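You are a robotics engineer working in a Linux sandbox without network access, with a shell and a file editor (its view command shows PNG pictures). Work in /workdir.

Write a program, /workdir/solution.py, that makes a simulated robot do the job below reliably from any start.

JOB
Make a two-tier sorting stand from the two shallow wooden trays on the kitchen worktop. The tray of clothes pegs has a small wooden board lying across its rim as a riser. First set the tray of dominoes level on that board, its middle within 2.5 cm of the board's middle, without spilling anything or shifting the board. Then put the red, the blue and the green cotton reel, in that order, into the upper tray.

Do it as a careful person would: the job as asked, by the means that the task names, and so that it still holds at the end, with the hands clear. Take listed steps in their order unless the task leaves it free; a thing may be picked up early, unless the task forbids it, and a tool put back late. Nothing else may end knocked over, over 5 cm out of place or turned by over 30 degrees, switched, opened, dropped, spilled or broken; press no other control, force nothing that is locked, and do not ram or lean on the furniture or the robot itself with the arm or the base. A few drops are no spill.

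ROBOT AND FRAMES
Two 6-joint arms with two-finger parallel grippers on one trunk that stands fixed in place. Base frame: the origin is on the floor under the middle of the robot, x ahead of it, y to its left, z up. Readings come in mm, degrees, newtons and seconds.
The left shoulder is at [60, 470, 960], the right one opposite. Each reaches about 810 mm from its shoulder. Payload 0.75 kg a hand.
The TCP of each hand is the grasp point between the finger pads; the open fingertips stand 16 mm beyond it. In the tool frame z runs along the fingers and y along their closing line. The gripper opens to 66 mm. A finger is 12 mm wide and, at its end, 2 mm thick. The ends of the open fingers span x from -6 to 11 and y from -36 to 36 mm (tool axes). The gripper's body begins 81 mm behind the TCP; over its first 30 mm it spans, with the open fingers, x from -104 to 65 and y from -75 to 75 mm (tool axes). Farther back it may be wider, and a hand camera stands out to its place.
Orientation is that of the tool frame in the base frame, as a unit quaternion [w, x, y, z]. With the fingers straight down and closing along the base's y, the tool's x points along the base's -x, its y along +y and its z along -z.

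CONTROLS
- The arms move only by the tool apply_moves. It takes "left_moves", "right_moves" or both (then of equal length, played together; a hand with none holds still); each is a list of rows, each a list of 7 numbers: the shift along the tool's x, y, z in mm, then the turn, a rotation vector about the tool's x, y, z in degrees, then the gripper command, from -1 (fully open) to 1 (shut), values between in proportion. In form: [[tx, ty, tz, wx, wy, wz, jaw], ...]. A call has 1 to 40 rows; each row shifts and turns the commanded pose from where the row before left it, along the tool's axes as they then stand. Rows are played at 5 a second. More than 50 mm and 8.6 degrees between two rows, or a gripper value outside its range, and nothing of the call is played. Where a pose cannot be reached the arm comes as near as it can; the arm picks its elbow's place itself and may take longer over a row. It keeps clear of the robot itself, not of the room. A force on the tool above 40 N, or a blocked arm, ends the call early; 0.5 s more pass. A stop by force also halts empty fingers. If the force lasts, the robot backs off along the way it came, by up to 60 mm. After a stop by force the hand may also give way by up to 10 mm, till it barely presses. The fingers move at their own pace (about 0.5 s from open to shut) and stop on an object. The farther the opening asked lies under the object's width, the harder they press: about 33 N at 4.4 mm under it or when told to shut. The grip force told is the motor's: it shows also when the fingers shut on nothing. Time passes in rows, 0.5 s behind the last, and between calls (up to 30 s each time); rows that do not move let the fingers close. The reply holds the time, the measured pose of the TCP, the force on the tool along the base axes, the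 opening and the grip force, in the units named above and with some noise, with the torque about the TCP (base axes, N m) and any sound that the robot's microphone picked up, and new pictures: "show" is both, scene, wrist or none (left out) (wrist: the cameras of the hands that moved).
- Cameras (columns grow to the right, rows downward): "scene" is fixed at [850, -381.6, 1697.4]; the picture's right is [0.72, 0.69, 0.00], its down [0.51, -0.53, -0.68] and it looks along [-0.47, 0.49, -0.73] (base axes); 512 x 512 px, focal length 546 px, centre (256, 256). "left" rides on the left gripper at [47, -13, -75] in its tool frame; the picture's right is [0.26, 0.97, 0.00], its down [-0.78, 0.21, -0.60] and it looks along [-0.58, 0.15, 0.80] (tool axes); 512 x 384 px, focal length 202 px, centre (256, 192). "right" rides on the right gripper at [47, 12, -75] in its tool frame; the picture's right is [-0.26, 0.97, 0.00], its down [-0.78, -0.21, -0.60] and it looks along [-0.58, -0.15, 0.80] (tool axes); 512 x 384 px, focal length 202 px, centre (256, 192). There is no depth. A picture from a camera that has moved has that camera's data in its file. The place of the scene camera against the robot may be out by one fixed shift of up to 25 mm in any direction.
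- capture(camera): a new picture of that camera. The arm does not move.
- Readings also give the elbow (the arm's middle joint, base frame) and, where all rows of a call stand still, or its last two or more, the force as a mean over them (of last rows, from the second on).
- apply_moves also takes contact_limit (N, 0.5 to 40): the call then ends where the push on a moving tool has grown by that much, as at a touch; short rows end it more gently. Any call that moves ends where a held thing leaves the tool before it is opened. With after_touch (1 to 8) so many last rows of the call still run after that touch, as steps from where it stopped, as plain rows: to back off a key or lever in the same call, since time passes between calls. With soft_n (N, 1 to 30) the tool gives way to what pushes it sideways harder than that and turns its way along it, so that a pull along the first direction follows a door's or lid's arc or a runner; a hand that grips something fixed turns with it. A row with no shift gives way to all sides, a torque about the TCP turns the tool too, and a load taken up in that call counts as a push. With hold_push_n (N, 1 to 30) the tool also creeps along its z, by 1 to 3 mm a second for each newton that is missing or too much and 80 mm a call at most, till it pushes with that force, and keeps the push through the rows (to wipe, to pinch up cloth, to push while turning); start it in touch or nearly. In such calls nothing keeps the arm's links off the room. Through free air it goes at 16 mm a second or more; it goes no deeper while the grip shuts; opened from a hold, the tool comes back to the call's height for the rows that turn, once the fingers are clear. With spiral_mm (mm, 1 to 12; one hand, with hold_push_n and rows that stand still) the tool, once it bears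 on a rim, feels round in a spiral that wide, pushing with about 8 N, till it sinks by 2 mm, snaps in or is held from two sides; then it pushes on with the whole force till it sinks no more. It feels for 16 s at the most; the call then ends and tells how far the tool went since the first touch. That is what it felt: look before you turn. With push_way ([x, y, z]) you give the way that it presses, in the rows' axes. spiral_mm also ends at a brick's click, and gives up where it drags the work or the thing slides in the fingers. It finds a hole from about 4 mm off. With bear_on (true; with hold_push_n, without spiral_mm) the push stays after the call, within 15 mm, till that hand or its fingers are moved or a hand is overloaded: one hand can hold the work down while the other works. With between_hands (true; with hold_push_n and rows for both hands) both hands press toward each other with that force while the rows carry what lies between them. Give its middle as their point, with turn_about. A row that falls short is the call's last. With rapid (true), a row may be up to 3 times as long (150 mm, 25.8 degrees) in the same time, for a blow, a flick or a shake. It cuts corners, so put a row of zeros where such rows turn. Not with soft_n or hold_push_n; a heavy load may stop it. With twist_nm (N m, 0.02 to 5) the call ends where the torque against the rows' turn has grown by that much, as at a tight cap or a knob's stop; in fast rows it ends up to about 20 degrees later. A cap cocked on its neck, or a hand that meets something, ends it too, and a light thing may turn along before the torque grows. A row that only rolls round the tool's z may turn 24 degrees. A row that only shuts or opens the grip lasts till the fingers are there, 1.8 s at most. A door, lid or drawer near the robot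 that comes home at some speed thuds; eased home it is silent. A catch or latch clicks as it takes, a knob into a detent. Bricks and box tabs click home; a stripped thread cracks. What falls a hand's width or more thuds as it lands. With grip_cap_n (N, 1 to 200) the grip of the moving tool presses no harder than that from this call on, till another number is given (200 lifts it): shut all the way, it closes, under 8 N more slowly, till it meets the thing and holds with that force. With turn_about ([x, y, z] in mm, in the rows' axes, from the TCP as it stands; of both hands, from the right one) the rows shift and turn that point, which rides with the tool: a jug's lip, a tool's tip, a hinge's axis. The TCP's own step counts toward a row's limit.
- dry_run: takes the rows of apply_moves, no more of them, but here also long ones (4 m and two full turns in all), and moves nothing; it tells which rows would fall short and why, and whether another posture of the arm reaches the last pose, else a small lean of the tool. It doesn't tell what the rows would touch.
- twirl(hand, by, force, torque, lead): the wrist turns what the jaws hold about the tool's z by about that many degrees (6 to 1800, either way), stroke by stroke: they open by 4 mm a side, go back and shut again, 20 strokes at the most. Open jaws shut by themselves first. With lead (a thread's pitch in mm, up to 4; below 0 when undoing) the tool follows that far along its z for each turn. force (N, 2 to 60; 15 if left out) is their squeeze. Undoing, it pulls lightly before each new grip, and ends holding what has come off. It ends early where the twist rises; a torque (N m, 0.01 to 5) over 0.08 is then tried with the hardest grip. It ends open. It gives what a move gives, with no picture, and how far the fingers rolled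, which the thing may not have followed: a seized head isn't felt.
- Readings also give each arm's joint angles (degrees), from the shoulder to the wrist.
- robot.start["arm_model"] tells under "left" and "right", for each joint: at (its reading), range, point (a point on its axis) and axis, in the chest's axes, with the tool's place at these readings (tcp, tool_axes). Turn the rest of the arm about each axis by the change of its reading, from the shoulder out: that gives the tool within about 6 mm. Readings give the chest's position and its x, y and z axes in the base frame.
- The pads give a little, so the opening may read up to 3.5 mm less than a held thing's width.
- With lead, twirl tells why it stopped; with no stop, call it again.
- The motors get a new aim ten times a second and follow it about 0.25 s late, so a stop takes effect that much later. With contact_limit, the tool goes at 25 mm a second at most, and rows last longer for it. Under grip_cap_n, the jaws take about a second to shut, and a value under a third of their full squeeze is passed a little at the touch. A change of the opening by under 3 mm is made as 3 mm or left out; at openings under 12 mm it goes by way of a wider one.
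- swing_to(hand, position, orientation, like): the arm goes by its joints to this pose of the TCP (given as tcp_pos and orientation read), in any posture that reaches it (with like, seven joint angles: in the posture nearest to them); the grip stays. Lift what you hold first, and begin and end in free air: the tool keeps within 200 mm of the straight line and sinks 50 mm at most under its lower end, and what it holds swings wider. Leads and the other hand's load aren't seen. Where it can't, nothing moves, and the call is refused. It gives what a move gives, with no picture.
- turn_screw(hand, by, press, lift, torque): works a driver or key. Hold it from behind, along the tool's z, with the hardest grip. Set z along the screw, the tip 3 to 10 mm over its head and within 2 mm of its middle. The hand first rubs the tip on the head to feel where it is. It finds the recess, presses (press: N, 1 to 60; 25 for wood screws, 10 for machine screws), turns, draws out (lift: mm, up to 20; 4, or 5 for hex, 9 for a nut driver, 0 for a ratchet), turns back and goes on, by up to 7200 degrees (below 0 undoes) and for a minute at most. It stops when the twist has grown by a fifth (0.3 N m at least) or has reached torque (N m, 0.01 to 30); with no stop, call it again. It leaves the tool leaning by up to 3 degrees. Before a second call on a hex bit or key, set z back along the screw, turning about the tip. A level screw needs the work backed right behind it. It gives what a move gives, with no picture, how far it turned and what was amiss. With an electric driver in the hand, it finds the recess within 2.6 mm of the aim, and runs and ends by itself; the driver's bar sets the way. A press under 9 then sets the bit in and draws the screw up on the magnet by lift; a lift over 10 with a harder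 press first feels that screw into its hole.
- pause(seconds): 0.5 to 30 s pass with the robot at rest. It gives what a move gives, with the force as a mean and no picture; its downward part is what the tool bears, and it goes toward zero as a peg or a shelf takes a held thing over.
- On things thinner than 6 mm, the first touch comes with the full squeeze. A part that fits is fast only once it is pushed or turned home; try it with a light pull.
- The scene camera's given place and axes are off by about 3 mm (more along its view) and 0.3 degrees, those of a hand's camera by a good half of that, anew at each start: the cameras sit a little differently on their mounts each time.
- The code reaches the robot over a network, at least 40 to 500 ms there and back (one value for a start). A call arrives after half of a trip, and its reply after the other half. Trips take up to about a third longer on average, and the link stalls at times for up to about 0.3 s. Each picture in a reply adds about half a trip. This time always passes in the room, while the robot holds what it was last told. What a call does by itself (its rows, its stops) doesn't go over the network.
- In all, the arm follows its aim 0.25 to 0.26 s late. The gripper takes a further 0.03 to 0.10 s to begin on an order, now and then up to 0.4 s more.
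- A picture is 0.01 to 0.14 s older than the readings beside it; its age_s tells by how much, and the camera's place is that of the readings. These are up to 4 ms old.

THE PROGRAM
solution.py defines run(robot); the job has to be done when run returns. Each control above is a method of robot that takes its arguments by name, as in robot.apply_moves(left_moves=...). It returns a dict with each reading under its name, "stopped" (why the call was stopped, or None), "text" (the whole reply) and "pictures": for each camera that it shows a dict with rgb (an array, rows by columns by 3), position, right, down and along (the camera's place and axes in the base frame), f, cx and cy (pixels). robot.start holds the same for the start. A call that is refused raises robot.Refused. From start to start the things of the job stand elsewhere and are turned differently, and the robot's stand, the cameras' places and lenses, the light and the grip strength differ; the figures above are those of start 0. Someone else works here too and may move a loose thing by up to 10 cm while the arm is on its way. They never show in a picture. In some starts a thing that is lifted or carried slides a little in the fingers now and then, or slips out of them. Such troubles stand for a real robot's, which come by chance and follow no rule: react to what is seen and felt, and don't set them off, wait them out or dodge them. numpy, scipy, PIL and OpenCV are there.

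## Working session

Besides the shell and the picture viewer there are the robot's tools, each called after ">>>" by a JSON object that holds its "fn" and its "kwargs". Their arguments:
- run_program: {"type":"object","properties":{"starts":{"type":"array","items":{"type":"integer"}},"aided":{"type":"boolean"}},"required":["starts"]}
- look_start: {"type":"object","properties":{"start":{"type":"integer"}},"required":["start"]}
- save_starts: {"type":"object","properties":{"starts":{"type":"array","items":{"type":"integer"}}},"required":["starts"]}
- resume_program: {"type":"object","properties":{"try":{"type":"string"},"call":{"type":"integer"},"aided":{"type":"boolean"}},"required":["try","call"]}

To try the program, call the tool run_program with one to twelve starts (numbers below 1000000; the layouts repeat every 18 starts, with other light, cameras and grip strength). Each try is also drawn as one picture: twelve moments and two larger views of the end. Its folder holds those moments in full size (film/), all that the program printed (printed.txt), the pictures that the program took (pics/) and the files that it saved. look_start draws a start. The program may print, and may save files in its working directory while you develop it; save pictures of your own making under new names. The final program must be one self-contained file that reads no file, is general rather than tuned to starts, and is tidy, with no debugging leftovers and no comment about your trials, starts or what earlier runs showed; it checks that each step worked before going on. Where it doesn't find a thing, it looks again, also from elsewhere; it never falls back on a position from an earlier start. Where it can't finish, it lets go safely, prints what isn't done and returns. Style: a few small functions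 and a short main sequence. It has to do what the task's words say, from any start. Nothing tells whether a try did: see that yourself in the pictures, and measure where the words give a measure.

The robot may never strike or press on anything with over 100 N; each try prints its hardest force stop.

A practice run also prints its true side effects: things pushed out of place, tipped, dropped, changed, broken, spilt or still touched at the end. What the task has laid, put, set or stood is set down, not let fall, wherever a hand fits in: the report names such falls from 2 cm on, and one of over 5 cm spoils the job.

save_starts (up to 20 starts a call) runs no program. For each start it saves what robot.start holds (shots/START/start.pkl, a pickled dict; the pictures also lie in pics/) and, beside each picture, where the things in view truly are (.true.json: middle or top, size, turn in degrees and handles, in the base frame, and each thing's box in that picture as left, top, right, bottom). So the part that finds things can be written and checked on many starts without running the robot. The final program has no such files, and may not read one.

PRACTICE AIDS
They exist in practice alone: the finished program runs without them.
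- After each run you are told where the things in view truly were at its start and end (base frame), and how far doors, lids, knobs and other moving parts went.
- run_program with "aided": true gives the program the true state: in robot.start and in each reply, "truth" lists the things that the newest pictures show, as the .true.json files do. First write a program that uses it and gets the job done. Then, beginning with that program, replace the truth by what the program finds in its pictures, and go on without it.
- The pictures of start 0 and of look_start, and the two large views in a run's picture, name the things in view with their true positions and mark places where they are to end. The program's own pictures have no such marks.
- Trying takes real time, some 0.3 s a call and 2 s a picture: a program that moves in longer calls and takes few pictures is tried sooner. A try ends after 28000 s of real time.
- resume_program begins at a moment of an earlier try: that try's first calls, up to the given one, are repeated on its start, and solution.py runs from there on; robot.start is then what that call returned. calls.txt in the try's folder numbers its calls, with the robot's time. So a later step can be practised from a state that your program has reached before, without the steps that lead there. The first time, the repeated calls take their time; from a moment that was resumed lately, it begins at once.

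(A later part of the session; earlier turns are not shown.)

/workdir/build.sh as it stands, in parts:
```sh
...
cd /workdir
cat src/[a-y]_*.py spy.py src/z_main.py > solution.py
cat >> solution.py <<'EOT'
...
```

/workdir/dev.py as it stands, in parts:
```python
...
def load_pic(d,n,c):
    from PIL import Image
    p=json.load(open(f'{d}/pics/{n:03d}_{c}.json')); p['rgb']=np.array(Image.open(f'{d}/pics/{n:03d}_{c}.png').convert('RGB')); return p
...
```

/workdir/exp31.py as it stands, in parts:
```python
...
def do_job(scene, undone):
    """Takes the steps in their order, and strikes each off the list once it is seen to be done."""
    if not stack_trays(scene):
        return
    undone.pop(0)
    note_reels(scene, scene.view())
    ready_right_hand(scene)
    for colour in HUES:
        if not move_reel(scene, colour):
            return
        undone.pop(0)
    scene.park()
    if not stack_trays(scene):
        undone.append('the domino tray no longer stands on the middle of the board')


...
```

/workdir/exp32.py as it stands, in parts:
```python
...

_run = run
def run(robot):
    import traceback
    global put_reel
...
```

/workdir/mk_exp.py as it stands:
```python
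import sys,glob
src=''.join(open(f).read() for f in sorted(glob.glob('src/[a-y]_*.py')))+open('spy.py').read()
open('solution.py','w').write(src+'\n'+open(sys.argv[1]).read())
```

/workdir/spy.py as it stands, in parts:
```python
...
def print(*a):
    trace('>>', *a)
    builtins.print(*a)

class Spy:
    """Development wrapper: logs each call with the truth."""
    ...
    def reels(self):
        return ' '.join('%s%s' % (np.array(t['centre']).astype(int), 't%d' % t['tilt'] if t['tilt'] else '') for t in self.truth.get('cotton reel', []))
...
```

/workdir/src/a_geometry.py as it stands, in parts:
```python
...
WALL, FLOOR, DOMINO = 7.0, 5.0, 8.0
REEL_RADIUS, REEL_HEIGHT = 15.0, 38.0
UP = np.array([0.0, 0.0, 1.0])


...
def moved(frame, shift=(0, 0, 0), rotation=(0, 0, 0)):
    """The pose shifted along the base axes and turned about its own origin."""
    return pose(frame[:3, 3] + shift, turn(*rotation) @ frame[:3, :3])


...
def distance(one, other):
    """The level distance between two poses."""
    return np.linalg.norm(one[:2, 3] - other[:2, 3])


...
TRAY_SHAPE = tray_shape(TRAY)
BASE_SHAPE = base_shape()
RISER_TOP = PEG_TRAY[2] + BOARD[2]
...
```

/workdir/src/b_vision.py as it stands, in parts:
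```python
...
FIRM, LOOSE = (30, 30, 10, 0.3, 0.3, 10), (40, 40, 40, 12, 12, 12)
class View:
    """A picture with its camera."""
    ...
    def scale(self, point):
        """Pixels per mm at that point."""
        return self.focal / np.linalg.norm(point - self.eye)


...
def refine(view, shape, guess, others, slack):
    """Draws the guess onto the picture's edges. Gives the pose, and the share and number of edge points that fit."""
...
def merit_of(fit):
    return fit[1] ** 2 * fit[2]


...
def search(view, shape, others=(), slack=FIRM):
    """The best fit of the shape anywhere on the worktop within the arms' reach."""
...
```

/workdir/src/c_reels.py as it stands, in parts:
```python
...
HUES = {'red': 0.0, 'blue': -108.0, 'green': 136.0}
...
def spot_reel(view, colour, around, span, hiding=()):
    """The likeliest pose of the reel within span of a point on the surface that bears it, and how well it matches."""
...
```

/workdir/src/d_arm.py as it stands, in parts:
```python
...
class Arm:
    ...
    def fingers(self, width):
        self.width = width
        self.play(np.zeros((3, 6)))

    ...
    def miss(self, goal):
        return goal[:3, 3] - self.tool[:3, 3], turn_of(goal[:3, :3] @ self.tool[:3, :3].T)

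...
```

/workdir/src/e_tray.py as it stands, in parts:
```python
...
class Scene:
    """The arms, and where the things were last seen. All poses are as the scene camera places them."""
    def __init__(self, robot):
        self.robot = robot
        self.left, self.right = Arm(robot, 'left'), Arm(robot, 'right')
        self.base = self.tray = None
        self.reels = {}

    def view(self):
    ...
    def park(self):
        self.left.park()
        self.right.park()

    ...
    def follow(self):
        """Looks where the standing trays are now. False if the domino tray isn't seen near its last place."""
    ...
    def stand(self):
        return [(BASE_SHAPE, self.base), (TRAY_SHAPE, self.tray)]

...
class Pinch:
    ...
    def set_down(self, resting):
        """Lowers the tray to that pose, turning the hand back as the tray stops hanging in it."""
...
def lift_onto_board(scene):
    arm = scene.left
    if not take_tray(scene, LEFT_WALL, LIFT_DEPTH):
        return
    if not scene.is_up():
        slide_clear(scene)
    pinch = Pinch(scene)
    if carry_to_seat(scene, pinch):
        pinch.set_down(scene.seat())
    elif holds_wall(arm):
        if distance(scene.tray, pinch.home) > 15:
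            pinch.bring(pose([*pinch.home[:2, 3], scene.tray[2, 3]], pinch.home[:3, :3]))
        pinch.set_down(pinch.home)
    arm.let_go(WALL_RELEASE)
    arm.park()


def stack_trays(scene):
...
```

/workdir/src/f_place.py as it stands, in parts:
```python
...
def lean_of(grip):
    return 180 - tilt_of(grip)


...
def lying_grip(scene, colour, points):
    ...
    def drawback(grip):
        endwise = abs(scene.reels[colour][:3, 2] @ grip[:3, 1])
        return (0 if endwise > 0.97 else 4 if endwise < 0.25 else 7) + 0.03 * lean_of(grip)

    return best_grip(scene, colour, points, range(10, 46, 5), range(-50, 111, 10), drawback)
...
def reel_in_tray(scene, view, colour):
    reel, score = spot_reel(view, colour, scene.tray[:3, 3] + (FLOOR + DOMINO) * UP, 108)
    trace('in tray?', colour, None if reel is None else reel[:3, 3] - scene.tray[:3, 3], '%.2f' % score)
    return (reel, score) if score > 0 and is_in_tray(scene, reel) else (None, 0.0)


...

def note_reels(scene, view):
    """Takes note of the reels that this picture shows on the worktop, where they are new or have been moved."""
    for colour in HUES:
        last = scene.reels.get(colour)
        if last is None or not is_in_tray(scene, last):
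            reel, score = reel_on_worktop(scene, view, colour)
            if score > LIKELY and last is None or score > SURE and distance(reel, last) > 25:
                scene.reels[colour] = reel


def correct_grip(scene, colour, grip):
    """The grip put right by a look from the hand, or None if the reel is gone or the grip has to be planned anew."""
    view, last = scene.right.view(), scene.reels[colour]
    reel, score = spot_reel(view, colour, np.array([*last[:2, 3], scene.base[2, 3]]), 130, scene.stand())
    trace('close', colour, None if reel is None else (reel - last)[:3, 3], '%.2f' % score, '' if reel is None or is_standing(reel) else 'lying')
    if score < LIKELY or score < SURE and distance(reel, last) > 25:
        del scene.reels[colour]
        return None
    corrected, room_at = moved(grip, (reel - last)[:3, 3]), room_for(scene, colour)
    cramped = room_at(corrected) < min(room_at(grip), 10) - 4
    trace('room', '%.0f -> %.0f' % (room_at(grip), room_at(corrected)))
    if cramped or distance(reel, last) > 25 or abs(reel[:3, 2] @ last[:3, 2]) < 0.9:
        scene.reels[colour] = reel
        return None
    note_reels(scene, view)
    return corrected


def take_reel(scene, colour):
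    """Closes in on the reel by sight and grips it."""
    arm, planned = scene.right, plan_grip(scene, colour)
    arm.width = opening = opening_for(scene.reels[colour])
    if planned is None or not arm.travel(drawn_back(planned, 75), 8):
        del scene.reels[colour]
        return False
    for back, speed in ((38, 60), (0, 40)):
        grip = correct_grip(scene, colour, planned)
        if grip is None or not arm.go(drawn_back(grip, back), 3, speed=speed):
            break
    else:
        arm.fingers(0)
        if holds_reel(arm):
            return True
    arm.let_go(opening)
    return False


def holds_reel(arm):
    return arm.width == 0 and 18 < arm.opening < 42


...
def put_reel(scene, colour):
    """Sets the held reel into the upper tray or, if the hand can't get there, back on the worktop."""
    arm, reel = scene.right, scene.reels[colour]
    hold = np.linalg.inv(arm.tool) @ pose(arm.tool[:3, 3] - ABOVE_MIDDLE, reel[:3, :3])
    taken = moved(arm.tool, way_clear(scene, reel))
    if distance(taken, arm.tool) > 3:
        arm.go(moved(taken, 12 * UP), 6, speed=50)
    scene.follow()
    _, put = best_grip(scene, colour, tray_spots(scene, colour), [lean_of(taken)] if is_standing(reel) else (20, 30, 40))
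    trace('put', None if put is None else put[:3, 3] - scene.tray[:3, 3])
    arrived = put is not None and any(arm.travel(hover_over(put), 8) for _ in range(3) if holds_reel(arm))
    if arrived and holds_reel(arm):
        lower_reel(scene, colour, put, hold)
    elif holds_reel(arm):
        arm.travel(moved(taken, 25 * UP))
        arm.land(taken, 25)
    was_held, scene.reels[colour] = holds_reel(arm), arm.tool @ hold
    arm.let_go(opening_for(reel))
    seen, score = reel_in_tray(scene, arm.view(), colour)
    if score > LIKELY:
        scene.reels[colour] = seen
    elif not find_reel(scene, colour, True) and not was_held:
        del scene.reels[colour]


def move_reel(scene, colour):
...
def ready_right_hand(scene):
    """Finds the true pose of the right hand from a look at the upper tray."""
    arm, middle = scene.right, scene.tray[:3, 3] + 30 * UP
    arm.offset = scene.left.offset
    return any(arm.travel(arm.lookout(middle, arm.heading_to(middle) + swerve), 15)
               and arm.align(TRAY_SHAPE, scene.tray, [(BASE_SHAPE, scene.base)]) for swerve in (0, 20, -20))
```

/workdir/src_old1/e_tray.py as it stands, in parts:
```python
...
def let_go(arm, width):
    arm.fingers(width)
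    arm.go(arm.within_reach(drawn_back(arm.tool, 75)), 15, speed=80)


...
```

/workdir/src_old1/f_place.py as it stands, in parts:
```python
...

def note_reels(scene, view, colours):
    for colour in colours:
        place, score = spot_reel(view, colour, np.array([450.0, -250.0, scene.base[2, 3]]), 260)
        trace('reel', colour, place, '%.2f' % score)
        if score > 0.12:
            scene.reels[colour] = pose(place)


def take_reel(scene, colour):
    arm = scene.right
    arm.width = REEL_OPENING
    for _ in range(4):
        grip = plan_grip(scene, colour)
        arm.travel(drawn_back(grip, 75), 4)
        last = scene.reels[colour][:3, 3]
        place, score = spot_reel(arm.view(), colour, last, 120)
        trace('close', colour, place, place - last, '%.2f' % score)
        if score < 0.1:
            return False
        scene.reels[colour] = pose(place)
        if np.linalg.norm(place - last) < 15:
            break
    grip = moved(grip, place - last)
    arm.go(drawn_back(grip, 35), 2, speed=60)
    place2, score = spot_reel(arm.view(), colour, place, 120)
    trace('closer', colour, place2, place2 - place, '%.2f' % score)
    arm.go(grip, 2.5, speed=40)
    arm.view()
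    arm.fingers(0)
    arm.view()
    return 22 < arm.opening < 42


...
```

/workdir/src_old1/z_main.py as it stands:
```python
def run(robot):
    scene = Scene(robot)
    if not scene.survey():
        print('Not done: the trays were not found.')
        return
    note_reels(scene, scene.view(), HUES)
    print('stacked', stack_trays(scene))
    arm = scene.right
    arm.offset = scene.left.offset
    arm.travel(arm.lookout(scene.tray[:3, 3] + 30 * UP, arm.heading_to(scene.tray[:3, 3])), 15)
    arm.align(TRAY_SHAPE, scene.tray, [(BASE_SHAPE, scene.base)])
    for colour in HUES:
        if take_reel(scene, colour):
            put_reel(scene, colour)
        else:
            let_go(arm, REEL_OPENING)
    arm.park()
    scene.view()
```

```bash
cd /workdir; python3 - <<'E'
p='src/f_place.py'; s=open(p).read()
s=s.replace('''def note_reels(scene, view):
    """Takes note of the reels that this picture shows on the worktop, where they are new or have been moved."""
    for colour in HUES:
''','''def note_reels(scene, view, colours):
    """Takes note of these reels if the picture shows them on the worktop, and they are new or have been moved."""
    for colour in colours:
''')
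s=s.replace('''def correct_grip(scene, colour, grip):''','''def reel_close_by(scene, view, colour):
    """The reel near its last place. If it looks too large for the worktop, it has rolled onto the kitchen scale."""
    around = np.array([*scene.reels[colour][:2, 3], scene.base[2, 3]])
    low, high = (spot_reel(view, colour, around + height * UP, 130, scene.stand()) for height in (0, SCALE_TOP))
    return high if high[1] > max(0.7, 1.5 * low[1]) else low


def correct_grip(scene, colour, grip):''')
s=s.replace('''    reel, score = spot_reel(view, colour, np.array([*last[:2, 3], scene.base[2, 3]]), 130, scene.stand())
''','''    reel, score = reel_close_by(scene, view, colour)
''')
s=s.replace("    note_reels(scene, view)\n","    note_reels(scene, view, set(HUES) - {colour})\n")
s=s.replace("18 < arm.opening < 42","18 < arm.opening < 46.5")
s=s.replace('''        return (0 if endwise > 0.97 else 4 if endwise < 0.25 else 7) + 0.03 * lean_of(grip)
''','''        alike = sum(distance(grip, miss) < 20 and abs(grip[:3, 1] @ miss[:3, 1]) > 0.95 for miss in scene.missed_grips)
        return (0 if endwise > 0.97 else 4 if endwise < 0.25 else 7) + 0.03 * lean_of(grip) + 5 * alike
''')
s=s.replace('''        if holds_reel(arm):
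            return True
    arm.let_go(opening)
''','''        if holds_reel(arm):
            return True
        scene.missed_grips.append(planned)
    arm.let_go(opening)
''')
open(p,'w').write(s)
p='src/z_main.py'; s=open(p).read()
s=s.replace("note_reels(scene, scene.view())","note_reels(scene, scene.view(), HUES)")
open(p,'w').write(s)
p='src/e_tray.py'; s=open(p).read()
s=s.replace("        self.reels = {}\n","        self.reels, self.missed_grips = {}, []\n")
open(p,'w').write(s)
p='src/a_geometry.py'; s=open(p).read()
s=s.replace("REEL_RADIUS, REEL_HEIGHT = 15.0, 38.0\n","REEL_RADIUS, REEL_HEIGHT = 15.0, 38.0\nSCALE_TOP = 18.0\n")
open(p,'w').write(s)
E
cat > mk31.py <<'E'
import builtins,sys,os
builtins.trace=lambda *a:None
from dev import *
out={}
for d in sys.argv[1:]:
    n=[int(f[:3]) for f in sorted(os.listdir(d+'/pics')) if f.endswith('scene.png')][1]
    v=View(load_pic(d,n,'scene')); out[d]=np.round(search(v,BASE_SHAPE)[0],4).tolist()
open('exp31.py','w').write(open('src/z_main.py').read()+'''
BASES=%r
def run(robot):
    scene = Scene(Spy(robot))
    view = scene.view()
    fits = [(refine(view, TRAY_SHAPE, moved(np.array(b), RISER_TOP * UP), [], FIRM), np.array(b)) for b in BASES.values()]
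    fit, scene.base = max(fits, key=lambda f: merit_of(f[0]))
    scene.tray = fit[0]
    scene.follow()
    note_reels(scene, view, HUES)
    for c in HUES:
        r, s = reel_in_tray(scene, view, c)
        if s > 0.3: scene.reels[c] = r
    truth = [t for t in robot.start['truth'] if t['name'] == 'bare bread board']
    scene.left.offset = scene.base[:3, 3] - (np.array(truth[0]['centre']) - [0, 0, 68]) if truth else np.zeros(3)
    ready_right_hand(scene)
    for colour in HUES:
        print(colour, move_reel(scene, colour))
    scene.park()
    print(stack_trays(scene))
'''%out)
E
python3 mk31.py runs/032_start200 runs/032_start203; python3 mk_exp.py exp31.py; grep swing runs/032_start200/calls.txt | tr '\n' ';'
```

```text
1 2.5 s swing_to;2 4.9 s swing_to;43 69.0 s swing_to;65 102.6 s swing_to;116 171.5 s swing_to;171 240.7 s swing_to;230 314.0 s swing_to;
```

>>> {"fn": "resume_program", "kwargs": {"try": "032_start203", "call": 74, "aided": true}}

```text
start 203: the program ran to its end; ended at 257 s after 97 calls; force stops 0; side effects: none; picture: runs/033_start203/film.png
truly, at the start (base frame, mm): domino box middle [336.0, 312.0, 935.0], turned -90.0 degrees; bare bread board middle [370.0, -80.0, 973.0], turned -90.0 degrees; cotton reel middle [388.0, -351.0, 924.0], turned -166.0 degrees; cotton reel middle [462.0, -220.0, 924.0], turned -25.0 degrees; cotton reel middle [400.0, -268.0, 924.0], turned -72.0 degrees; clothes peg middle [264.0, -123.0, 916.0], turned -86.0 degrees; clothes peg middle [290.0, -125.0, 916.0], turned -86.0 degrees; clothes peg middle [319.0, -125.0, 916.0], turned -94.0 degrees; clothes peg middle [264.0, -38.0, 916.0], turned -95.0 degrees; clothes peg middle [292.0, -38.0, 916.0], turned -85.0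 degrees; peg box middle [370.0, -80.0, 935.0], turned -90.0 degrees; clothes peg middle [319.0, -37.0, 916.0], turned -96.0 degrees; clothes peg middle [403.0, -120.0, 916.0], turned -93.0 degrees; 1-4 domino middle [279.0, 256.0, 914.0], turned -90.0 degrees; clothes peg middle [403.0, -35.0, 916.0], turned -92.0 degrees; 2-5 domino middle [315.0, 255.0, 914.0], turned -90.0 degrees
truly, at the end (base frame, mm): domino box middle [369.0, -80.0, 1011.0], turned -91.0 degrees; bare bread board middle [370.0, -80.0, 973.0], turned -90.0 degrees; cotton reel middle [402.0, -39.0, 1006.0], turned 4.0 degrees; cotton reel middle [344.0, -32.0, 1013.0], turned -41.0 degrees; cotton reel middle [384.0, -92.0, 1013.0], turned -54.0 degrees; Paprika drawer middle [61.0, 855.0, 1340.0], slid to 0.0 (shut 0.0, open 101.0); batter jug middle [578.0, 622.0, 965.0], turned 20.0 degrees; mug middle [571.0, -473.0, 948.0], turned -170.0 degrees; teaspoon middle [560.0, -350.0, 909.0], turned -170.0 degrees; water jug middle [586.0, 354.0, 985.0], turned -10.0 degrees
truly, parts that move: Paprika drawer slides from 0 (shut) to 101 (open) mm: 0 at the start, 0 to 0 on the way, 0 at the end; kitchen scale tare button slides from 0 (shut) to 2 (open) mm: -0 at the start, -0 to -0 on the way, -0 at the end
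red True
blue True
green True
True
```

>>> {"fn": "resume_program", "kwargs": {"try": "032_start200", "call": 116, "aided": true}}

```text
start 200: the program ran to its end; ended at 261 s after 71 calls; force stops 0; side effects: none; picture: runs/034_start200/film.png
truly, at the start (base frame, mm): domino box middle [351.0, 332.0, 935.0], turned -90.0 degrees; bare bread board middle [370.0, -30.0, 973.0], turned -90.0 degrees; cotton reel middle [354.0, -253.0, 924.0], turned 77.0 degrees; cotton reel middle [436.0, -293.0, 924.0], turned 167.0 degrees; cotton reel middle [365.0, -175.0, 924.0], turned -49.0 degrees; clothes peg middle [264.0, -73.0, 916.0], turned -86.0 degrees; clothes peg middle [290.0, -75.0, 916.0], turned -86.0 degrees; clothes peg middle [292.0, 12.0, 916.0], turned -85.0 degrees; clothes peg middle [264.0, 12.0, 916.0], turned -95.0 degrees; clothes peg middle [319.0, -75.0, 916.0], turned -94.0 degrees; clothes peg middle [319.0, 13.0, 916.0], turned -96.0 degrees; peg box middle [370.0, -30.0, 935.0], turned -90.0 degrees; clothes peg middle [434.0, 13.0, 916.0], turned -92.0 degrees; clothes peg middle [430.0, -72.0, 916.0], turned -94.0 degrees; clothes peg middle [462.0, 12.0, 916.0], turned -85.0 degrees; clothes peg middle [462.0, -71.0, 916.0], turned -88.0 degrees
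truly, at the end (base frame, mm): domino box middle [368.0, -31.0, 1011.0], turned -91.0 degrees; bare bread board middle [370.0, -30.0, 973.0], turned -90.0 degrees; cotton reel middle [403.0, 23.0, 1008.0], turned 155.0 degrees; cotton reel middle [399.0, -35.0, 1008.0], turned -126.0 degrees; cotton reel middle [328.0, 22.0, 1013.0], turned -56.0 degrees; batter jug middle [578.0, 672.0, 965.0], turned 20.0 degrees; mug middle [571.0, -424.0, 948.0], turned -170.0 degrees; water jug middle [587.0, 404.0, 985.0], turned -10.0 degrees; enamel bowl middle [635.0, -660.0, 945.0], turned 180.0 degrees
truly, parts that move: kitchen scale tare button slides from 0 (shut) to 2 (open) mm: -0 at the start, -0 to -0 on the way, -0 at the end; frother lid turns from 0 (shut) to 100 (open) degrees: -0 at the start, -0 to -0 on the way, -0 at the end; frother button slides from 0 (shut) to 4 (open) mm: -0 at the start, -0 to -0 on the way, -0 at the end; Cloves drawer slides from 0 (shut) to 101 (open) mm: 0 at the start, 0 to 0 on the way, 0 at the end
red True
blue True
green True
True
```

```bash
cd /workdir; for d in 033_start203 034_start200; do grep -e plan -e close -e STOP -e '^put' -e ' op [2-4][0-9].[0-9] [2-3][0-9]' runs/$d/trace.txt | cut -c1-170 | head -24; echo; done
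```

```text
plan red 11 (40, array([-0.7,  0.7,  0. ]), array([0.9, 0.5, 0. ]))
close red [-8.1 -3.7 -0. ] 0.39 lying
plan red 9 (40, array([-0.7,  0.7,  0. ]), array([0.5, 0.9, 0. ]))
close red [ 1.7  1.  -0. ] 0.39 lying
close red [ 8.   6.6 -0. ] 0.45 lying
plan red 7 (40, array([-0.7,  0.7,  0. ]), array([0.3, 1. , 0. ]))
close red [-9.1 -7.4  0. ] 0.36 lying
close red [ 0.7  0.7 -0. ] 0.43 lying
 #31 169s r [ 440 -227  923] z [ 27  23 -45] F [-3 -4  0] op 43.9 25  [ 437 -232  919]t90 [ 466 -219  924] [ 400 -268  924]
 #32 170s r [ 438 -231  925] z [ 27  23 -45] F [-2  1 -9] op 43.9 25  [ 435 -237  921]t90 [ 466 -219  924] [ 400 -268  924]
 #33 171s r [ 440 -232  934] z [ 27  23 -45] F [ -2   2 -10] op 44.2 24  [ 437 -238  930]t90 [ 466 -219  924] [ 400 -268  924]
put [36.9 53.4 37. ]
 #35 176s r [ 442 -228 1117] z [ 27  23 -45] F [  0  -1 -10] op 43.9 25  [ 438 -232 1113]t91 [ 466 -219  924] [ 400 -268  924]
 #36 178s r [ 397  -39 1124] z [ 11  16 -54] F [-19 -24 -19] op 43.9 25  [ 393  -45 1122]t79 [ 466 -219  924] [ 400 -268  924]
 #37 179s r [ 405  -29 1081] z [ 10  16 -54] F [4 7 9] op 42.2 25  [ 400  -37 1081]t75 [ 466 -219  924] [ 400 -268  924]
 #39 181s r [ 408  -26 1042] z [  9  15 -55] F [13 18 10] op 42.2 24  [ 404  -34 1042]t75 [ 466 -219  924] [ 400 -268  924]
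 #40 183s r [ 409  -26 1012] z [  9  15 -55] F [19 23  8] op 42.2 25  [ 405  -34 1012]t75 [ 466 -219  924] [ 400 -268  924]
 #41 184s r [ 408  -26 1012] z [ 10  16 -54] F [15 20  7] op 42.2 26  [ 403  -35 1012]t76 [ 466 -219  924] [ 400 -268  924]
 #42 185s r [ 408  -26 1012] z [ 10  16 -54] F [ 9 12  3] op 42.2 25  [ 403  -35 1012]t76 [ 466 -219  924] [ 400 -268  924]
 #43 186s r [ 407  -27 1012] z [ 10  16 -54] F [ 3  1 -2] op 42.2 25  [ 402  -35 1012]t76 [ 466 -219  924] [ 400 -268  924]
plan blue 14 (25, array([-0.9,  0.3,  0. ]), array([0., 0., 1.]))
close blue [ 0.3  3.1 -0. ] 0.81 
close blue [ 1.8  4.2 -0. ] 0.93 
 #56 204s r [ 466 -216  928] z [  8  22 -52] F [2 0 7] op 28.6 25  [ 402  -39 1006]t89 [ 466 -218  924] [ 400 -268  924]

plan blue 14 (35, array([-0.8,  0.6,  0. ]), array([-0.9,  0.5,  0. ]))
close blue [-35.3 -10.   18. ] 0.83 lying
plan blue 14 (25, array([-0.8,  0.6,  0. ]), array([-0.9,  0.5,  0. ]))
close blue [ 11.    8.7 -18. ] 0.80 lying
close blue [-0. -2.  0.] 0.86 lying
 #35 216s r [ 626 -258  944] z [ 15  20 -52] F [18  4 10] op 37.3 33  [ 403   23 1008]t90 [ 626 -257  937]t90 [ 367 -180  924]
put [36. -1. 37.]
 #37 220s r [ 585 -269 1117] z [ 15  20 -52] F [-27  -8 -16] op 37.3 33  [ 403   23 1008]t90 [ 586 -270 1110]t90 [ 367 -180  924]
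 #38 222s r [ 396  -36 1117] z [ 12  16 -54] F [-16 -21 -15] op 37.3 33  [ 403   23 1008]t90 [ 399  -39 1112]t89 [ 367 -180  924]
 #39 224s r [ 398  -32 1066] z [ 11  15 -54] F [19 23 10] op 37.3 33  [ 403   23 1008]t90 [ 400  -34 1061]t89 [ 367 -180  924]
 #40 224s r [ 395  -33 1077] z [ 11  16 -54] F [ 1  2 -7] op 37.3 33  [ 403   23 1008]t90 [ 398  -36 1071]t90 [ 367 -180  924]
 #42 226s r [ 399  -31 1055] z [ 12  17 -53] F [17 23 10] op 37.3 33  [ 403   23 1008]t90 [ 401  -33 1050]t89 [ 367 -180  924]
 #43 228s r [ 398  -31 1027] z [ 12  17 -54] F [15 20  7] op 37.3 33  [ 403   23 1008]t90 [ 400  -34 1021]t90 [ 367 -180  924]
 #44 229s r [ 398  -32 1015] z [ 12  17 -54] F [17 21  6] op 37.3 33  [ 403   23 1008]t90 [ 400  -34 1009]t90 [ 367 -180  924]
plan green 14 (25, array([-0.9,  0.4,  0. ]), array([0., 0., 1.]))
close green [9.  1.2 0. ] 0.94 
close green [8.9 0.7 0. ] 0.87 
 #57 243s r [ 369 -176  932] z [ 10  23 -52] F [-2  0  4] op 27.2 33  [ 403   23 1008]t90 [ 367 -180  924]
put [-34.4  55.   42. ]
 #59 246s r [ 370 -175 1098] z [  9  22 -52] F [-4 -3 -9] op 27.0 32  [ 403   23 1008]t90 [ 399  -35 1008]t90 [ 371 -180 1090]t2
 #60 248s r [ 326   18 1126] z [ 12  23 -51] F [-12 -22 -14] op 27.0 33  [ 403   23 1008]t90 [ 399  -35 1008]t90 [ 329   13 1119]t2
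 #61 249s r [ 327   24 1068] z [ 11  21 -52] F [14 25  9] op 27.0 33  [ 403   23 1008]t90 [ 399  -35 1008]t90 [ 329   20 1061]t1
 #62 250s r [ 326   21 1082] z [ 11  22 -52] F [ 2  4 -6] op 27.0 33  [ 403   23 1008]t90 [ 399  -35 1008]t90 [ 327   16 1075]t1
 #64 252s r [ 326   24 1064] z [ 11  23 -51] F [13 21  8] op 27.0 33  [ 403   23 1008]t90 [ 399  -35 1008]t90 [ 328   20 1056]t2
```

```bash
cd /workdir; python3 - <<'E'
p='src/f_place.py'; s=open(p).read()
s=s.replace('''    around = np.array([*scene.reels[colour][:2, 3], scene.base[2, 3]])
    low, high = (spot_reel(view, colour, around + height * UP, 130, scene.stand()) for height in (0, SCALE_TOP))
    return high if high[1] > max(0.7, 1.5 * low[1]) else low
''','''    last = scene.reels[colour][:3, 3]
    around = np.array([*last[:2], scene.base[2, 3]])
    low, high = (spot_reel(view, colour, around + height * UP, 130, scene.stand()) for height in (0, SCALE_TOP))
    lead = 0.9 if last[2] - around[2] > SCALE_TOP + 10 else 1.5
    return high if high[1] > max(0.7, lead * low[1]) else low
''')
s=s.replace('''    was_held, scene.reels[colour] = holds_reel(arm), arm.tool @ hold
''','''    else:
        print(f'The {colour} reel slipped out of the fingers.')
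    was_held, scene.reels[colour] = holds_reel(arm), arm.tool @ hold
''')
open(p,'w').write(s)
p='src/e_tray.py'; s=open(p).read()
s=s.replace('''        pinch.set_down(pinch.home)
''','''        pinch.set_down(pinch.home)
    else:
        print('The domino tray slipped out of the fingers.')
''')
open(p,'w').write(s)
s=open('exp32.py').read()
open('exp32.py','w').write(open('src/z_main.py').read()+s[s.index('\n\n_run = run'):])
E
python3 mk_exp.py exp32.py
```

```text
(no output)
```

>>> {"fn": "run_program", "kwargs": {"starts": [210,211,212,213,214,215,216,217], "aided": true}}

```text
start 210: the program ran to its end; ended at 275 s after 192 calls; force stops 0; side effects: none; picture: runs/035_start210/film.png
truly, at the start (base frame, mm): domino box middle [343.0, 163.0, 935.0], turned -90.0 degrees; bare bread board middle [370.0, -80.0, 973.0], turned -90.0 degrees; cotton reel middle [481.0, -233.0, 924.0], turned -77.0 degrees; cotton reel middle [365.0, -358.0, 924.0], turned 48.0 degrees; cotton reel middle [388.0, -292.0, 924.0], turned -127.0 degrees; clothes peg middle [290.0, -125.0, 916.0], turned -86.0 degrees; clothes peg middle [264.0, -123.0, 916.0], turned -86.0 degrees; peg box middle [370.0, -80.0, 935.0], turned -90.0 degrees; clothes peg middle [430.0, -122.0, 916.0], turned -94.0 degrees; clothes peg middle [292.0, -38.0, 916.0], turned -85.0 degrees; clothes peg middle [264.0, -38.0, 916.0], turned -95.0 degrees; clothes peg middle [319.0, -37.0, 916.0], turned -96.0 degrees; clothes peg middle [462.0, -121.0, 916.0], turned -88.0 degrees; clothes peg middle [434.0, -37.0, 916.0], turned -92.0 degrees; clothes peg middle [462.0, -38.0, 916.0], turned -85.0 degrees; 0-6 domino middle [288.0, 219.0, 914.0], turned -90.0 degrees
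truly, at the end (base frame, mm): domino box middle [368.0, -80.0, 1011.0], turned -89.0 degrees; bare bread board middle [370.0, -80.0, 973.0], turned -90.0 degrees; cotton reel middle [415.0, -28.0, 1013.0], turned -75.0 degrees; cotton reel middle [348.0, -26.0, 1013.0], turned 75.0 degrees; cotton reel middle [416.0, -84.0, 1013.0], turned -138.0 degrees; batter jug middle [578.0, 622.0, 965.0], turned 20.0 degrees; mug middle [571.0, -474.0, 948.0], turned -170.0 degrees; teaspoon middle [560.0, -350.0, 909.0], turned -170.0 degrees; water jug middle [587.0, 354.0, 985.0], turned -10.0 degrees
truly, parts that move: kitchen scale tare button slides from 0 (shut) to 2 (open) mm: -0 at the start, -0 to -0 on the way, -0 at the end
The blue reel slipped out of the fingers.
The green reel slipped out of the fingers.
Done.

start 211: the program ran to its end; ended at 285 s after 182 calls; force stops 0; side effects: reel red1 was dropped, not set down; cotton reel was let fall 15 cm into its place; picture: runs/035_start211/film.png
truly, at the start (base frame, mm): domino box middle [345.0, 312.0, 935.0], turned -90.0 degrees; bare bread board middle [370.0, -30.0, 973.0], turned -90.0 degrees; cotton reel middle [354.0, -206.0, 924.0], turned -37.0 degrees; cotton reel middle [440.0, -342.0, 924.0], turned 34.0 degrees; cotton reel middle [435.0, -267.0, 924.0], turned -18.0 degrees; clothes peg middle [264.0, 12.0, 916.0], turned -95.0 degrees; clothes peg middle [290.0, -75.0, 916.0], turned -86.0 degrees; clothes peg middle [319.0, -75.0, 916.0], turned -94.0 degrees; clothes peg middle [292.0, 12.0, 916.0], turned -85.0 degrees; clothes peg middle [319.0, 13.0, 916.0], turned -96.0 degrees; clothes peg middle [264.0, -73.0, 916.0], turned -86.0 degrees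; peg box middle [370.0, -30.0, 935.0], turned -90.0 degrees; 1-4 domino middle [288.0, 256.0, 914.0], turned -90.0 degrees; 0-4 domino middle [254.0, 257.0, 914.0], turned -90.0 degrees; 2-5 domino middle [324.0, 255.0, 914.0], turned -90.0 degrees; clothes peg middle [430.0, -72.0, 916.0], turned -94.0 degrees
truly, at the end (base frame, mm): domino box middle [367.0, -30.0, 1011.0], turned -89.0 degrees; bare bread board middle [370.0, -30.0, 973.0], turned -90.0 degrees; cotton reel middle [317.0, -226.0, 924.0], turned -30.0 degrees; cotton reel middle [440.0, -342.0, 924.0], turned 34.0 degrees; cotton reel middle [435.0, -267.0, 924.0], turned -18.0 degrees; batter jug middle [578.0, 672.0, 965.0], turned 20.0 degrees; mug middle [571.0, -424.0, 948.0], turned -170.0 degrees; water jug middle [587.0, 404.0, 985.0], turned -10.0 degrees; enamel bowl middle [635.0, -660.0, 945.0], turned 180.0 degrees
truly, parts that move: kitchen scale tare button slides from 0 (shut) to 2 (open) mm: -0 at the start, -0 to -0 on the way, -0 at the end
The red reel slipped out of the fingers.
Not done: the red reel is not in the upper tray; the blue reel is not in the upper tray; the green reel is not in the upper tray

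start 212: the program ran to its end; ended at 279 s after 181 calls; force stops 0; side effects: domino7 tipped; picture: runs/035_start212/film.png
truly, at the start (base frame, mm): domino box middle [333.0, 315.0, 935.0], turned -90.0 degrees; bare bread board middle [370.0, -30.0, 973.0], turned -90.0 degrees; cotton reel middle [457.0, -315.0, 924.0], turned -54.0 degrees; cotton reel middle [353.0, -294.0, 924.0], turned 163.0 degrees; cotton reel middle [301.0, -284.0, 924.0], turned -166.0 degrees; clothes peg middle [264.0, 12.0, 916.0], turned -95.0 degrees; clothes peg middle [292.0, 12.0, 916.0], turned -85.0 degrees; clothes peg middle [319.0, 13.0, 916.0], turned -96.0 degrees; peg box middle [370.0, -30.0, 935.0], turned -90.0 degrees; 1-4 domino middle [276.0, 259.0, 914.0], turned -90.0 degrees; 2-5 domino middle [312.0, 258.0, 914.0], turned -90.0 degrees; 0-4 domino middle [242.0, 260.0, 914.0], turned -90.0 degrees; clothes peg middle [264.0, -73.0, 916.0], turned -86.0 degrees; clothes peg middle [290.0, -75.0, 916.0], turned -86.0 degrees; 4-4 domino middle [348.0, 259.0, 914.0], turned -90.0 degrees; clothes peg middle [319.0, -75.0, 916.0], turned -94.0 degrees
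truly, at the end (base frame, mm): domino box middle [370.0, -31.0, 1011.0], turned -91.0 degrees; bare bread board middle [370.0, -30.0, 973.0], turned -90.0 degrees; cotton reel middle [389.0, 26.0, 1013.0], turned -54.0 degrees; cotton reel middle [417.0, -37.0, 1013.0], turned -149.0 degrees; cotton reel middle [341.0, -12.0, 1021.0], turned -147.0 degrees; batter jug middle [578.0, 672.0, 965.0], turned 20.0 degrees; mug middle [571.0, -423.0, 948.0], turned -170.0 degrees; water jug middle [586.0, 404.0, 985.0], turned -10.0 degrees; enamel bowl middle [635.0, -660.0, 945.0], turned 180.0 degrees
truly, parts that move: kitchen scale tare button slides from 0 (shut) to 2 (open) mm: -0 at the start, -0 to -0 on the way, -0 at the end
The domino tray slipped out of the fingers.
The red reel slipped out of the fingers.
The green reel slipped out of the fingers.
Done.

start 213: the program ran to its end; ended at 226 s after 172 calls; force stops 0; side effects: none; picture: runs/035_start213/film.png
truly, at the start (base frame, mm): domino box middle [396.0, 251.0, 935.0], turned -90.0 degrees; bare bread board middle [420.0, 20.0, 973.0], turned -90.0 degrees; cotton reel middle [548.0, -130.0, 924.0], turned -169.0 degrees; cotton reel middle [473.0, -277.0, 924.0], turned -113.0 degrees; cotton reel middle [377.0, -290.0, 924.0], turned -129.0 degrees; clothes peg middle [314.0, 62.0, 916.0], turned -95.0 degrees; clothes peg middle [342.0, 62.0, 916.0], turned -85.0 degrees; clothes peg middle [314.0, -23.0, 916.0], turned -86.0 degrees; 0-4 domino middle [305.0, 196.0, 914.0], turned -90.0 degrees; clothes peg middle [340.0, -25.0, 916.0], turned -86.0 degrees; clothes peg middle [369.0, 63.0, 916.0], turned -96.0 degrees; 1-4 domino middle [339.0, 195.0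, 914.0], turned -90.0 degrees; clothes peg middle [369.0, -25.0, 916.0], turned -94.0 degrees; 2-5 domino middle [375.0, 194.0, 914.0], turned -90.0 degrees; 0-2 domino middle [305.0, 252.0, 914.0], turned -90.0 degrees; 1-2 domino middle [341.0, 251.0, 914.0], turned -90.0 degrees
truly, at the end (base frame, mm): domino box middle [418.0, 21.0, 1011.0], turned -91.0 degrees; bare bread board middle [420.0, 20.0, 973.0], turned -90.0 degrees; cotton reel middle [396.0, 6.0, 1013.0], turned 178.0 degrees; cotton reel middle [398.0, 60.0, 1008.0], turned -102.0 degrees; cotton reel middle [452.0, -14.0, 1008.0], turned -98.0 degrees
truly, parts that move: kitchen scale tare button slides from 0 (shut) to 2 (open) mm: -0 at the start, -0 to -0 on the way, -0 at the end; Cumin drawer slides from 0 (shut) to 101 (open) mm: 0 at the start, 0 to 0 on the way, 0 at the end
The blue reel slipped out of the fingers.
The green reel slipped out of the fingers.
Done.

start 214: the program ran to its end; ended at 346 s after 269 calls; force stops 0; side effects: none; picture: runs/035_start214/film.png
truly, at the start (base frame, mm): domino box middle [401.0, 185.0, 935.0], turned -90.0 degrees; bare bread board middle [370.0, -30.0, 973.0], turned -90.0 degrees; cotton reel middle [416.0, -211.0, 924.0], turned -146.0 degrees; cotton reel middle [342.0, -255.0, 924.0], turned -48.0 degrees; cotton reel middle [374.0, -330.0, 924.0], turned 109.0 degrees; clothes peg middle [290.0, -75.0, 916.0], turned -86.0 degrees; clothes peg middle [264.0, -73.0, 916.0], turned -86.0 degrees; clothes peg middle [319.0, -75.0, 916.0], turned -94.0 degrees; peg box middle [370.0, -30.0, 935.0], turned -90.0 degrees; clothes peg middle [430.0, -72.0, 916.0], turned -94.0 degrees; 0-0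 domino middle [310.0, 240.0, 914.0], turned -90.0 degrees; clothes peg middle [292.0, 12.0, 916.0], turned -85.0 degrees; clothes peg middle [264.0, 12.0, 916.0], turned -95.0 degrees; clothes peg middle [462.0, -71.0, 916.0], turned -88.0 degrees; 0-6 domino middle [346.0, 241.0, 914.0], turned -90.0 degrees; clothes peg middle [319.0, 13.0, 916.0], turned -96.0 degrees
truly, at the end (base frame, mm): domino box middle [369.0, -31.0, 1011.0], turned -91.0 degrees; bare bread board middle [370.0, -30.0, 973.0], turned -90.0 degrees; cotton reel middle [385.0, 8.0, 1013.0], turned -159.0 degrees; cotton reel middle [374.0, -330.0, 924.0], turned 109.0 degrees; batter jug middle [578.0, 672.0, 965.0], turned 20.0 degrees; mug middle [571.0, -424.0, 948.0], turned -170.0 degrees; water jug middle [587.0, 404.0, 985.0], turned -10.0 degrees; enamel bowl middle [635.0, -660.0, 945.0], turned 180.0 degrees
truly, parts that move: kitchen scale tare button slides from 0 (shut) to 2 (open) mm: -0 at the start, -0 to -0 on the way, -0 at the end; frother lid turns from 0 (shut) to 100 (open) degrees: -0 at the start, -0 to -0 on the way, -0 at the end; frother button slides from 0 (shut) to 4 (open) mm: -0 at the start, -0 to -0 on the way, -0 at the end
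The red reel slipped out of the fingers.
The blue reel slipped out of the fingers.
Not done: the blue reel is not in the upper tray; the green reel is not in the upper tray

start 215: the program ran to its end; ended at 330 s after 189 calls; force stops 0; side effects: none; picture: runs/035_start215/film.png
truly, at the start (base frame, mm): domino box middle [510.0, 268.0, 935.0], turned -90.0 degrees; bare bread board middle [370.0, 20.0, 973.0], turned -90.0 degrees; cotton reel middle [394.0, -253.0, 924.0], turned 140.0 degrees; cotton reel middle [396.0, -308.0, 924.0], turned 22.0 degrees; cotton reel middle [353.0, -174.0, 924.0], turned -47.0 degrees; clothes peg middle [292.0, 62.0, 916.0], turned -85.0 degrees; clothes peg middle [264.0, 62.0, 916.0], turned -95.0 degrees; clothes peg middle [319.0, 63.0, 916.0], turned -96.0 degrees; peg box middle [370.0, 20.0, 935.0], turned -90.0 degrees; clothes peg middle [264.0, -23.0, 916.0], turned -86.0 degrees; clothes peg middle [290.0, -25.0, 916.0], turned -86.0 degrees; clothes peg middle [319.0, -25.0, 916.0], turned -94.0 degrees; clothes peg middle [403.0, 65.0, 916.0], turned -92.0 degrees; clothes peg middle [434.0, 63.0, 916.0], turned -92.0 degrees; clothes peg middle [403.0, -20.0, 916.0], turned -93.0 degrees; clothes peg middle [462.0, 62.0, 916.0], turned -85.0 degrees
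truly, at the end (base frame, mm): domino box middle [368.0, 20.0, 1011.0], turned -92.0 degrees; bare bread board middle [370.0, 20.0, 973.0], turned -90.0 degrees; cotton reel middle [402.0, 50.0, 1008.0], turned 56.0 degrees; cotton reel middle [351.0, 28.0, 1013.0], turned 54.0 degrees; cotton reel middle [366.0, -23.0, 1008.0], turned -13.0 degrees; water jug middle [586.0, 454.0, 985.0], turned -10.0 degrees; batter jug middle [578.0, 722.0, 965.0], turned 20.0 degrees; Cumin drawer middle [297.0, 955.0, 1340.0], slid to 0.0 (shut 0.0, open 101.0); mug middle [571.0, -373.0, 948.0], turned -170.0 degrees; enamel bowl middle [635.0, -610.0, 945.0], turned 180.0 degrees; Pepper drawer middle [179.0, 955.0, 1340.0], slid to 0.0 (shut 0.0, open 101.0)
truly, parts that move: kitchen scale tare button slides from 0 (shut) to 2 (open) mm: -0 at the start, -0 to -0 on the way, -0 at the end; Cumin drawer slides from 0 (shut) to 101 (open) mm: 0 at the start, 0 to 0 on the way, 0 at the end; Pepper drawer slides from 0 (shut) to 101 (open) mm: 0 at the start, 0 to 0 on the way, 0 at the end
The red reel slipped out of the fingers.
The green reel slipped out of the fingers.
Done.

start 216: the program ran to its end; ended at 257 s after 182 calls; force stops 0; side effects: none; picture: runs/035_start216/film.png
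truly, at the start (base frame, mm): domino box middle [542.0, 239.0, 935.0], turned -90.0 degrees; bare bread board middle [520.0, 20.0, 973.0], turned -90.0 degrees; cotton reel middle [558.0, -225.0, 924.0], turned -59.0 degrees; cotton reel middle [467.0, -213.0, 924.0], turned 51.0 degrees; cotton reel middle [623.0, -176.0, 924.0], turned -45.0 degrees; clothes peg middle [414.0, -23.0, 916.0], turned -86.0 degrees; clothes peg middle [440.0, -25.0, 916.0], turned -86.0 degrees; clothes peg middle [469.0, -25.0, 916.0], turned -94.0 degrees; clothes peg middle [414.0, 62.0, 916.0], turned -95.0 degrees; clothes peg middle [442.0, 62.0, 916.0], turned -85.0 degrees; clothes peg middle [500.0, -22.0, 916.0], turned -93.0 degrees; clothes peg middle [469.0, 63.0, 916.0], turned -96.0 degrees; peg box middle [520.0, 20.0, 935.0], turned -90.0 degrees; clothes peg middle [497.0, 65.0, 916.0], turned -96.0 degrees; 0-4 domino middle [451.0, 184.0, 914.0], turned -90.0 degrees; 1-4 domino middle [485.0, 183.0, 914.0], turned -90.0 degrees
truly, at the end (base frame, mm): domino box middle [518.0, 20.0, 1011.0], turned -91.0 degrees; bare bread board middle [520.0, 20.0, 973.0], turned -90.0 degrees; cotton reel middle [531.0, 10.0, 1013.0], turned -33.0 degrees; cotton reel middle [463.0, -17.0, 1013.0], turned 110.0 degrees; cotton reel middle [485.0, 63.0, 1008.0], turned -36.0 degrees
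truly, parts that move: kitchen scale tare button slides from 0 (shut) to 2 (open) mm: -0 at the start, -0 to -0 on the way, -0 at the end
The blue reel slipped out of the fingers.
The green reel slipped out of the fingers.
Done.

start 217: the program ran to its end; ended at 225 s after 165 calls; force stops 0; side effects: none; picture: runs/035_start217/film.png
truly, at the start (base frame, mm): domino box middle [410.0, 255.0, 935.0], turned -90.0 degrees; bare bread board middle [370.0, 20.0, 973.0], turned -90.0 degrees; cotton reel middle [458.0, -181.0, 924.0], turned 116.0 degrees; cotton reel middle [359.0, -334.0, 924.0], turned 151.0 degrees; cotton reel middle [328.0, -262.0, 924.0], turned -169.0 degrees; clothes peg middle [264.0, 62.0, 916.0], turned -95.0 degrees; clothes peg middle [292.0, 62.0, 916.0], turned -85.0 degrees; clothes peg middle [319.0, 63.0, 916.0], turned -96.0 degrees; 0-4 domino middle [319.0, 200.0, 914.0], turned -90.0 degrees; peg box middle [370.0, 20.0, 935.0], turned -90.0 degrees; 1-4 domino middle [353.0, 199.0, 914.0], turned -90.0 degrees; clothes peg middle [264.0, -23.0, 916.0], turned -86.0 degrees; clothes peg middle [290.0, -25.0, 916.0], turned -86.0 degrees; 2-5 domino middle [389.0, 198.0, 914.0], turned -90.0 degrees; clothes peg middle [319.0, -25.0, 916.0], turned -94.0 degrees; 0-2 domino middle [319.0, 256.0, 914.0], turned -90.0 degrees
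truly, at the end (base frame, mm): domino box middle [368.0, 20.0, 1011.0], turned -91.0 degrees; bare bread board middle [370.0, 20.0, 973.0], turned -90.0 degrees; cotton reel middle [385.0, 8.0, 1013.0], turned 125.0 degrees; cotton reel middle [318.0, 62.0, 1013.0], turned -176.0 degrees; cotton reel middle [378.0, 41.0, 1008.0], turned -108.0 degrees; water jug middle [587.0, 454.0, 985.0], turned -10.0 degrees; batter jug middle [578.0, 722.0, 965.0], turned 20.0 degrees; mug middle [571.0, -374.0, 948.0], turned -170.0 degrees; enamel bowl middle [635.0, -610.0, 945.0], turned 180.0 degrees
truly, parts that move: kitchen scale tare button slides from 0 (shut) to 2 (open) mm: -0 at the start, -0 to -0 on the way, -0 at the end
The red reel slipped out of the fingers.
The green reel slipped out of the fingers.
Done.
```

```bash
cd /workdir; sed -n '/DROP/,$p' runs/035_start211/trace.txt | grep -e plan -e close -e room -e 'on worktop? red' -e STOP -e '^put' -e ' op [0-4][0-9]*.[0-9] [1-3][0-9]' | cut -c1-170 | head -36; echo; sed -n '/DROP blue/,$p' runs/035_start214/trace.txt | grep -e plan -e close -e 'on worktop? blue' -e TEXT -e ' op 48' | cut -c1-170 | head -14
```

```text
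 #69 121s r [ 316 -229 1081] z [ 18  16 -52] F [0 0 4] op 0.0 26  [ 317 -226  924] [ 440 -342  924] [ 435 -267  924]
put [35.3 36.7 42. ]
on worktop? red [492.1 -94.8 922.5] 0.12
on worktop? red [ 423.7 -355.6  922.5] 0.07
on worktop? red [ 429.1 -349.9  922.5] 0.13
on worktop? red [ 318.1 -227.3  922.5] 0.10
on worktop? red [ 624.3 -380.1  922.5] 0.01
on worktop? red [ 305.5 -239.5  922.5] 0.08
on worktop? red [ 429.1 -349.7  922.5] 0.13
on worktop? red [ 318.2 -226.8  922.5] 0.08
on worktop? red [ 627.9 -390.3  922.5] 0.01
on worktop? red [492.1 -95.1 922.5] 0.12
on worktop? red [ 311.7 -236.1  922.5] 0.07
on worktop? red [ 429.3 -350.1  922.5] 0.08
on worktop? red [ 321.1 -228.9  922.5] 0.04
on worktop? red [ 624.  -380.6  922.5] 0.01
on worktop? red [ 432.3 -352.2  922.5] 0.12
on worktop? red [ 297.1 -244.9  917.5] 0.07
on worktop? red [ 429.1 -350.3  922.5] 0.16
on worktop? red [ 423.3 -352.2  922.5] 0.05
on worktop? red [ 629.3 -392.3  922.5] 0.01
on worktop? red [ 423.1 -350.   922.5] 0.07
on worktop? red [ 429.1 -350.2  922.5] 0.14
on worktop? red [ 317.4 -228.   922.5] 0.08
on worktop? red [ 624.  -380.5  922.5] 0.01
on worktop? red [492.1 -95.1 922.5] 0.12
on worktop? red [ 297.1 -244.9  917.5] 0.05
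on worktop? red [ 429.  -349.9  922.5] 0.06
on worktop? red [ 318.1 -227.7  922.5] 0.10
on worktop? red [ 629.6 -392.1  922.5] 0.01
on worktop? red [492.1   8.2 922.5] 0.11
on worktop? red [ 308.4 -236.7  922.5] 0.12
on worktop? red [ 429.1 -349.9  922.5] 0.12
on worktop? red [ 318.5 -224.5  922.5] 0.06
on worktop? red [ 629.3 -393.4  922.5] 0.01

      TEXT heard: thud
on worktop? blue [ 328.  -146.9  927.8] 0.10
on worktop? blue [ 532.2 -239.6  927.8] 0.00
on worktop? blue [ 630.2 -381.7  927.8] 0.13
on worktop? blue [ 603.6 -371.3  922.8] 0.27
on worktop? blue [ 604.  -365.6  922.8] 0.56
plan blue 14 (15, array([-0.8,  0.6,  0. ]), array([-0.9,  0.5,  0. ]))
close blue [18.3 11.1  5. ] 0.01 
on worktop? blue [ 534.8 -173.5  927.8] 0.00
on worktop? blue [ 630.7 -376.2  927.8] 0.10
on worktop? blue [ 604.2 -371.3  922.8] 0.29
on worktop? blue [ 603.9 -365.6  922.8] 0.58
plan blue 14 (15, array([-0.8,  0.6,  0. ]), array([-0.9,  0.5,  0. ]))
close blue [20.5  8.9  5. ] 0.03 
```

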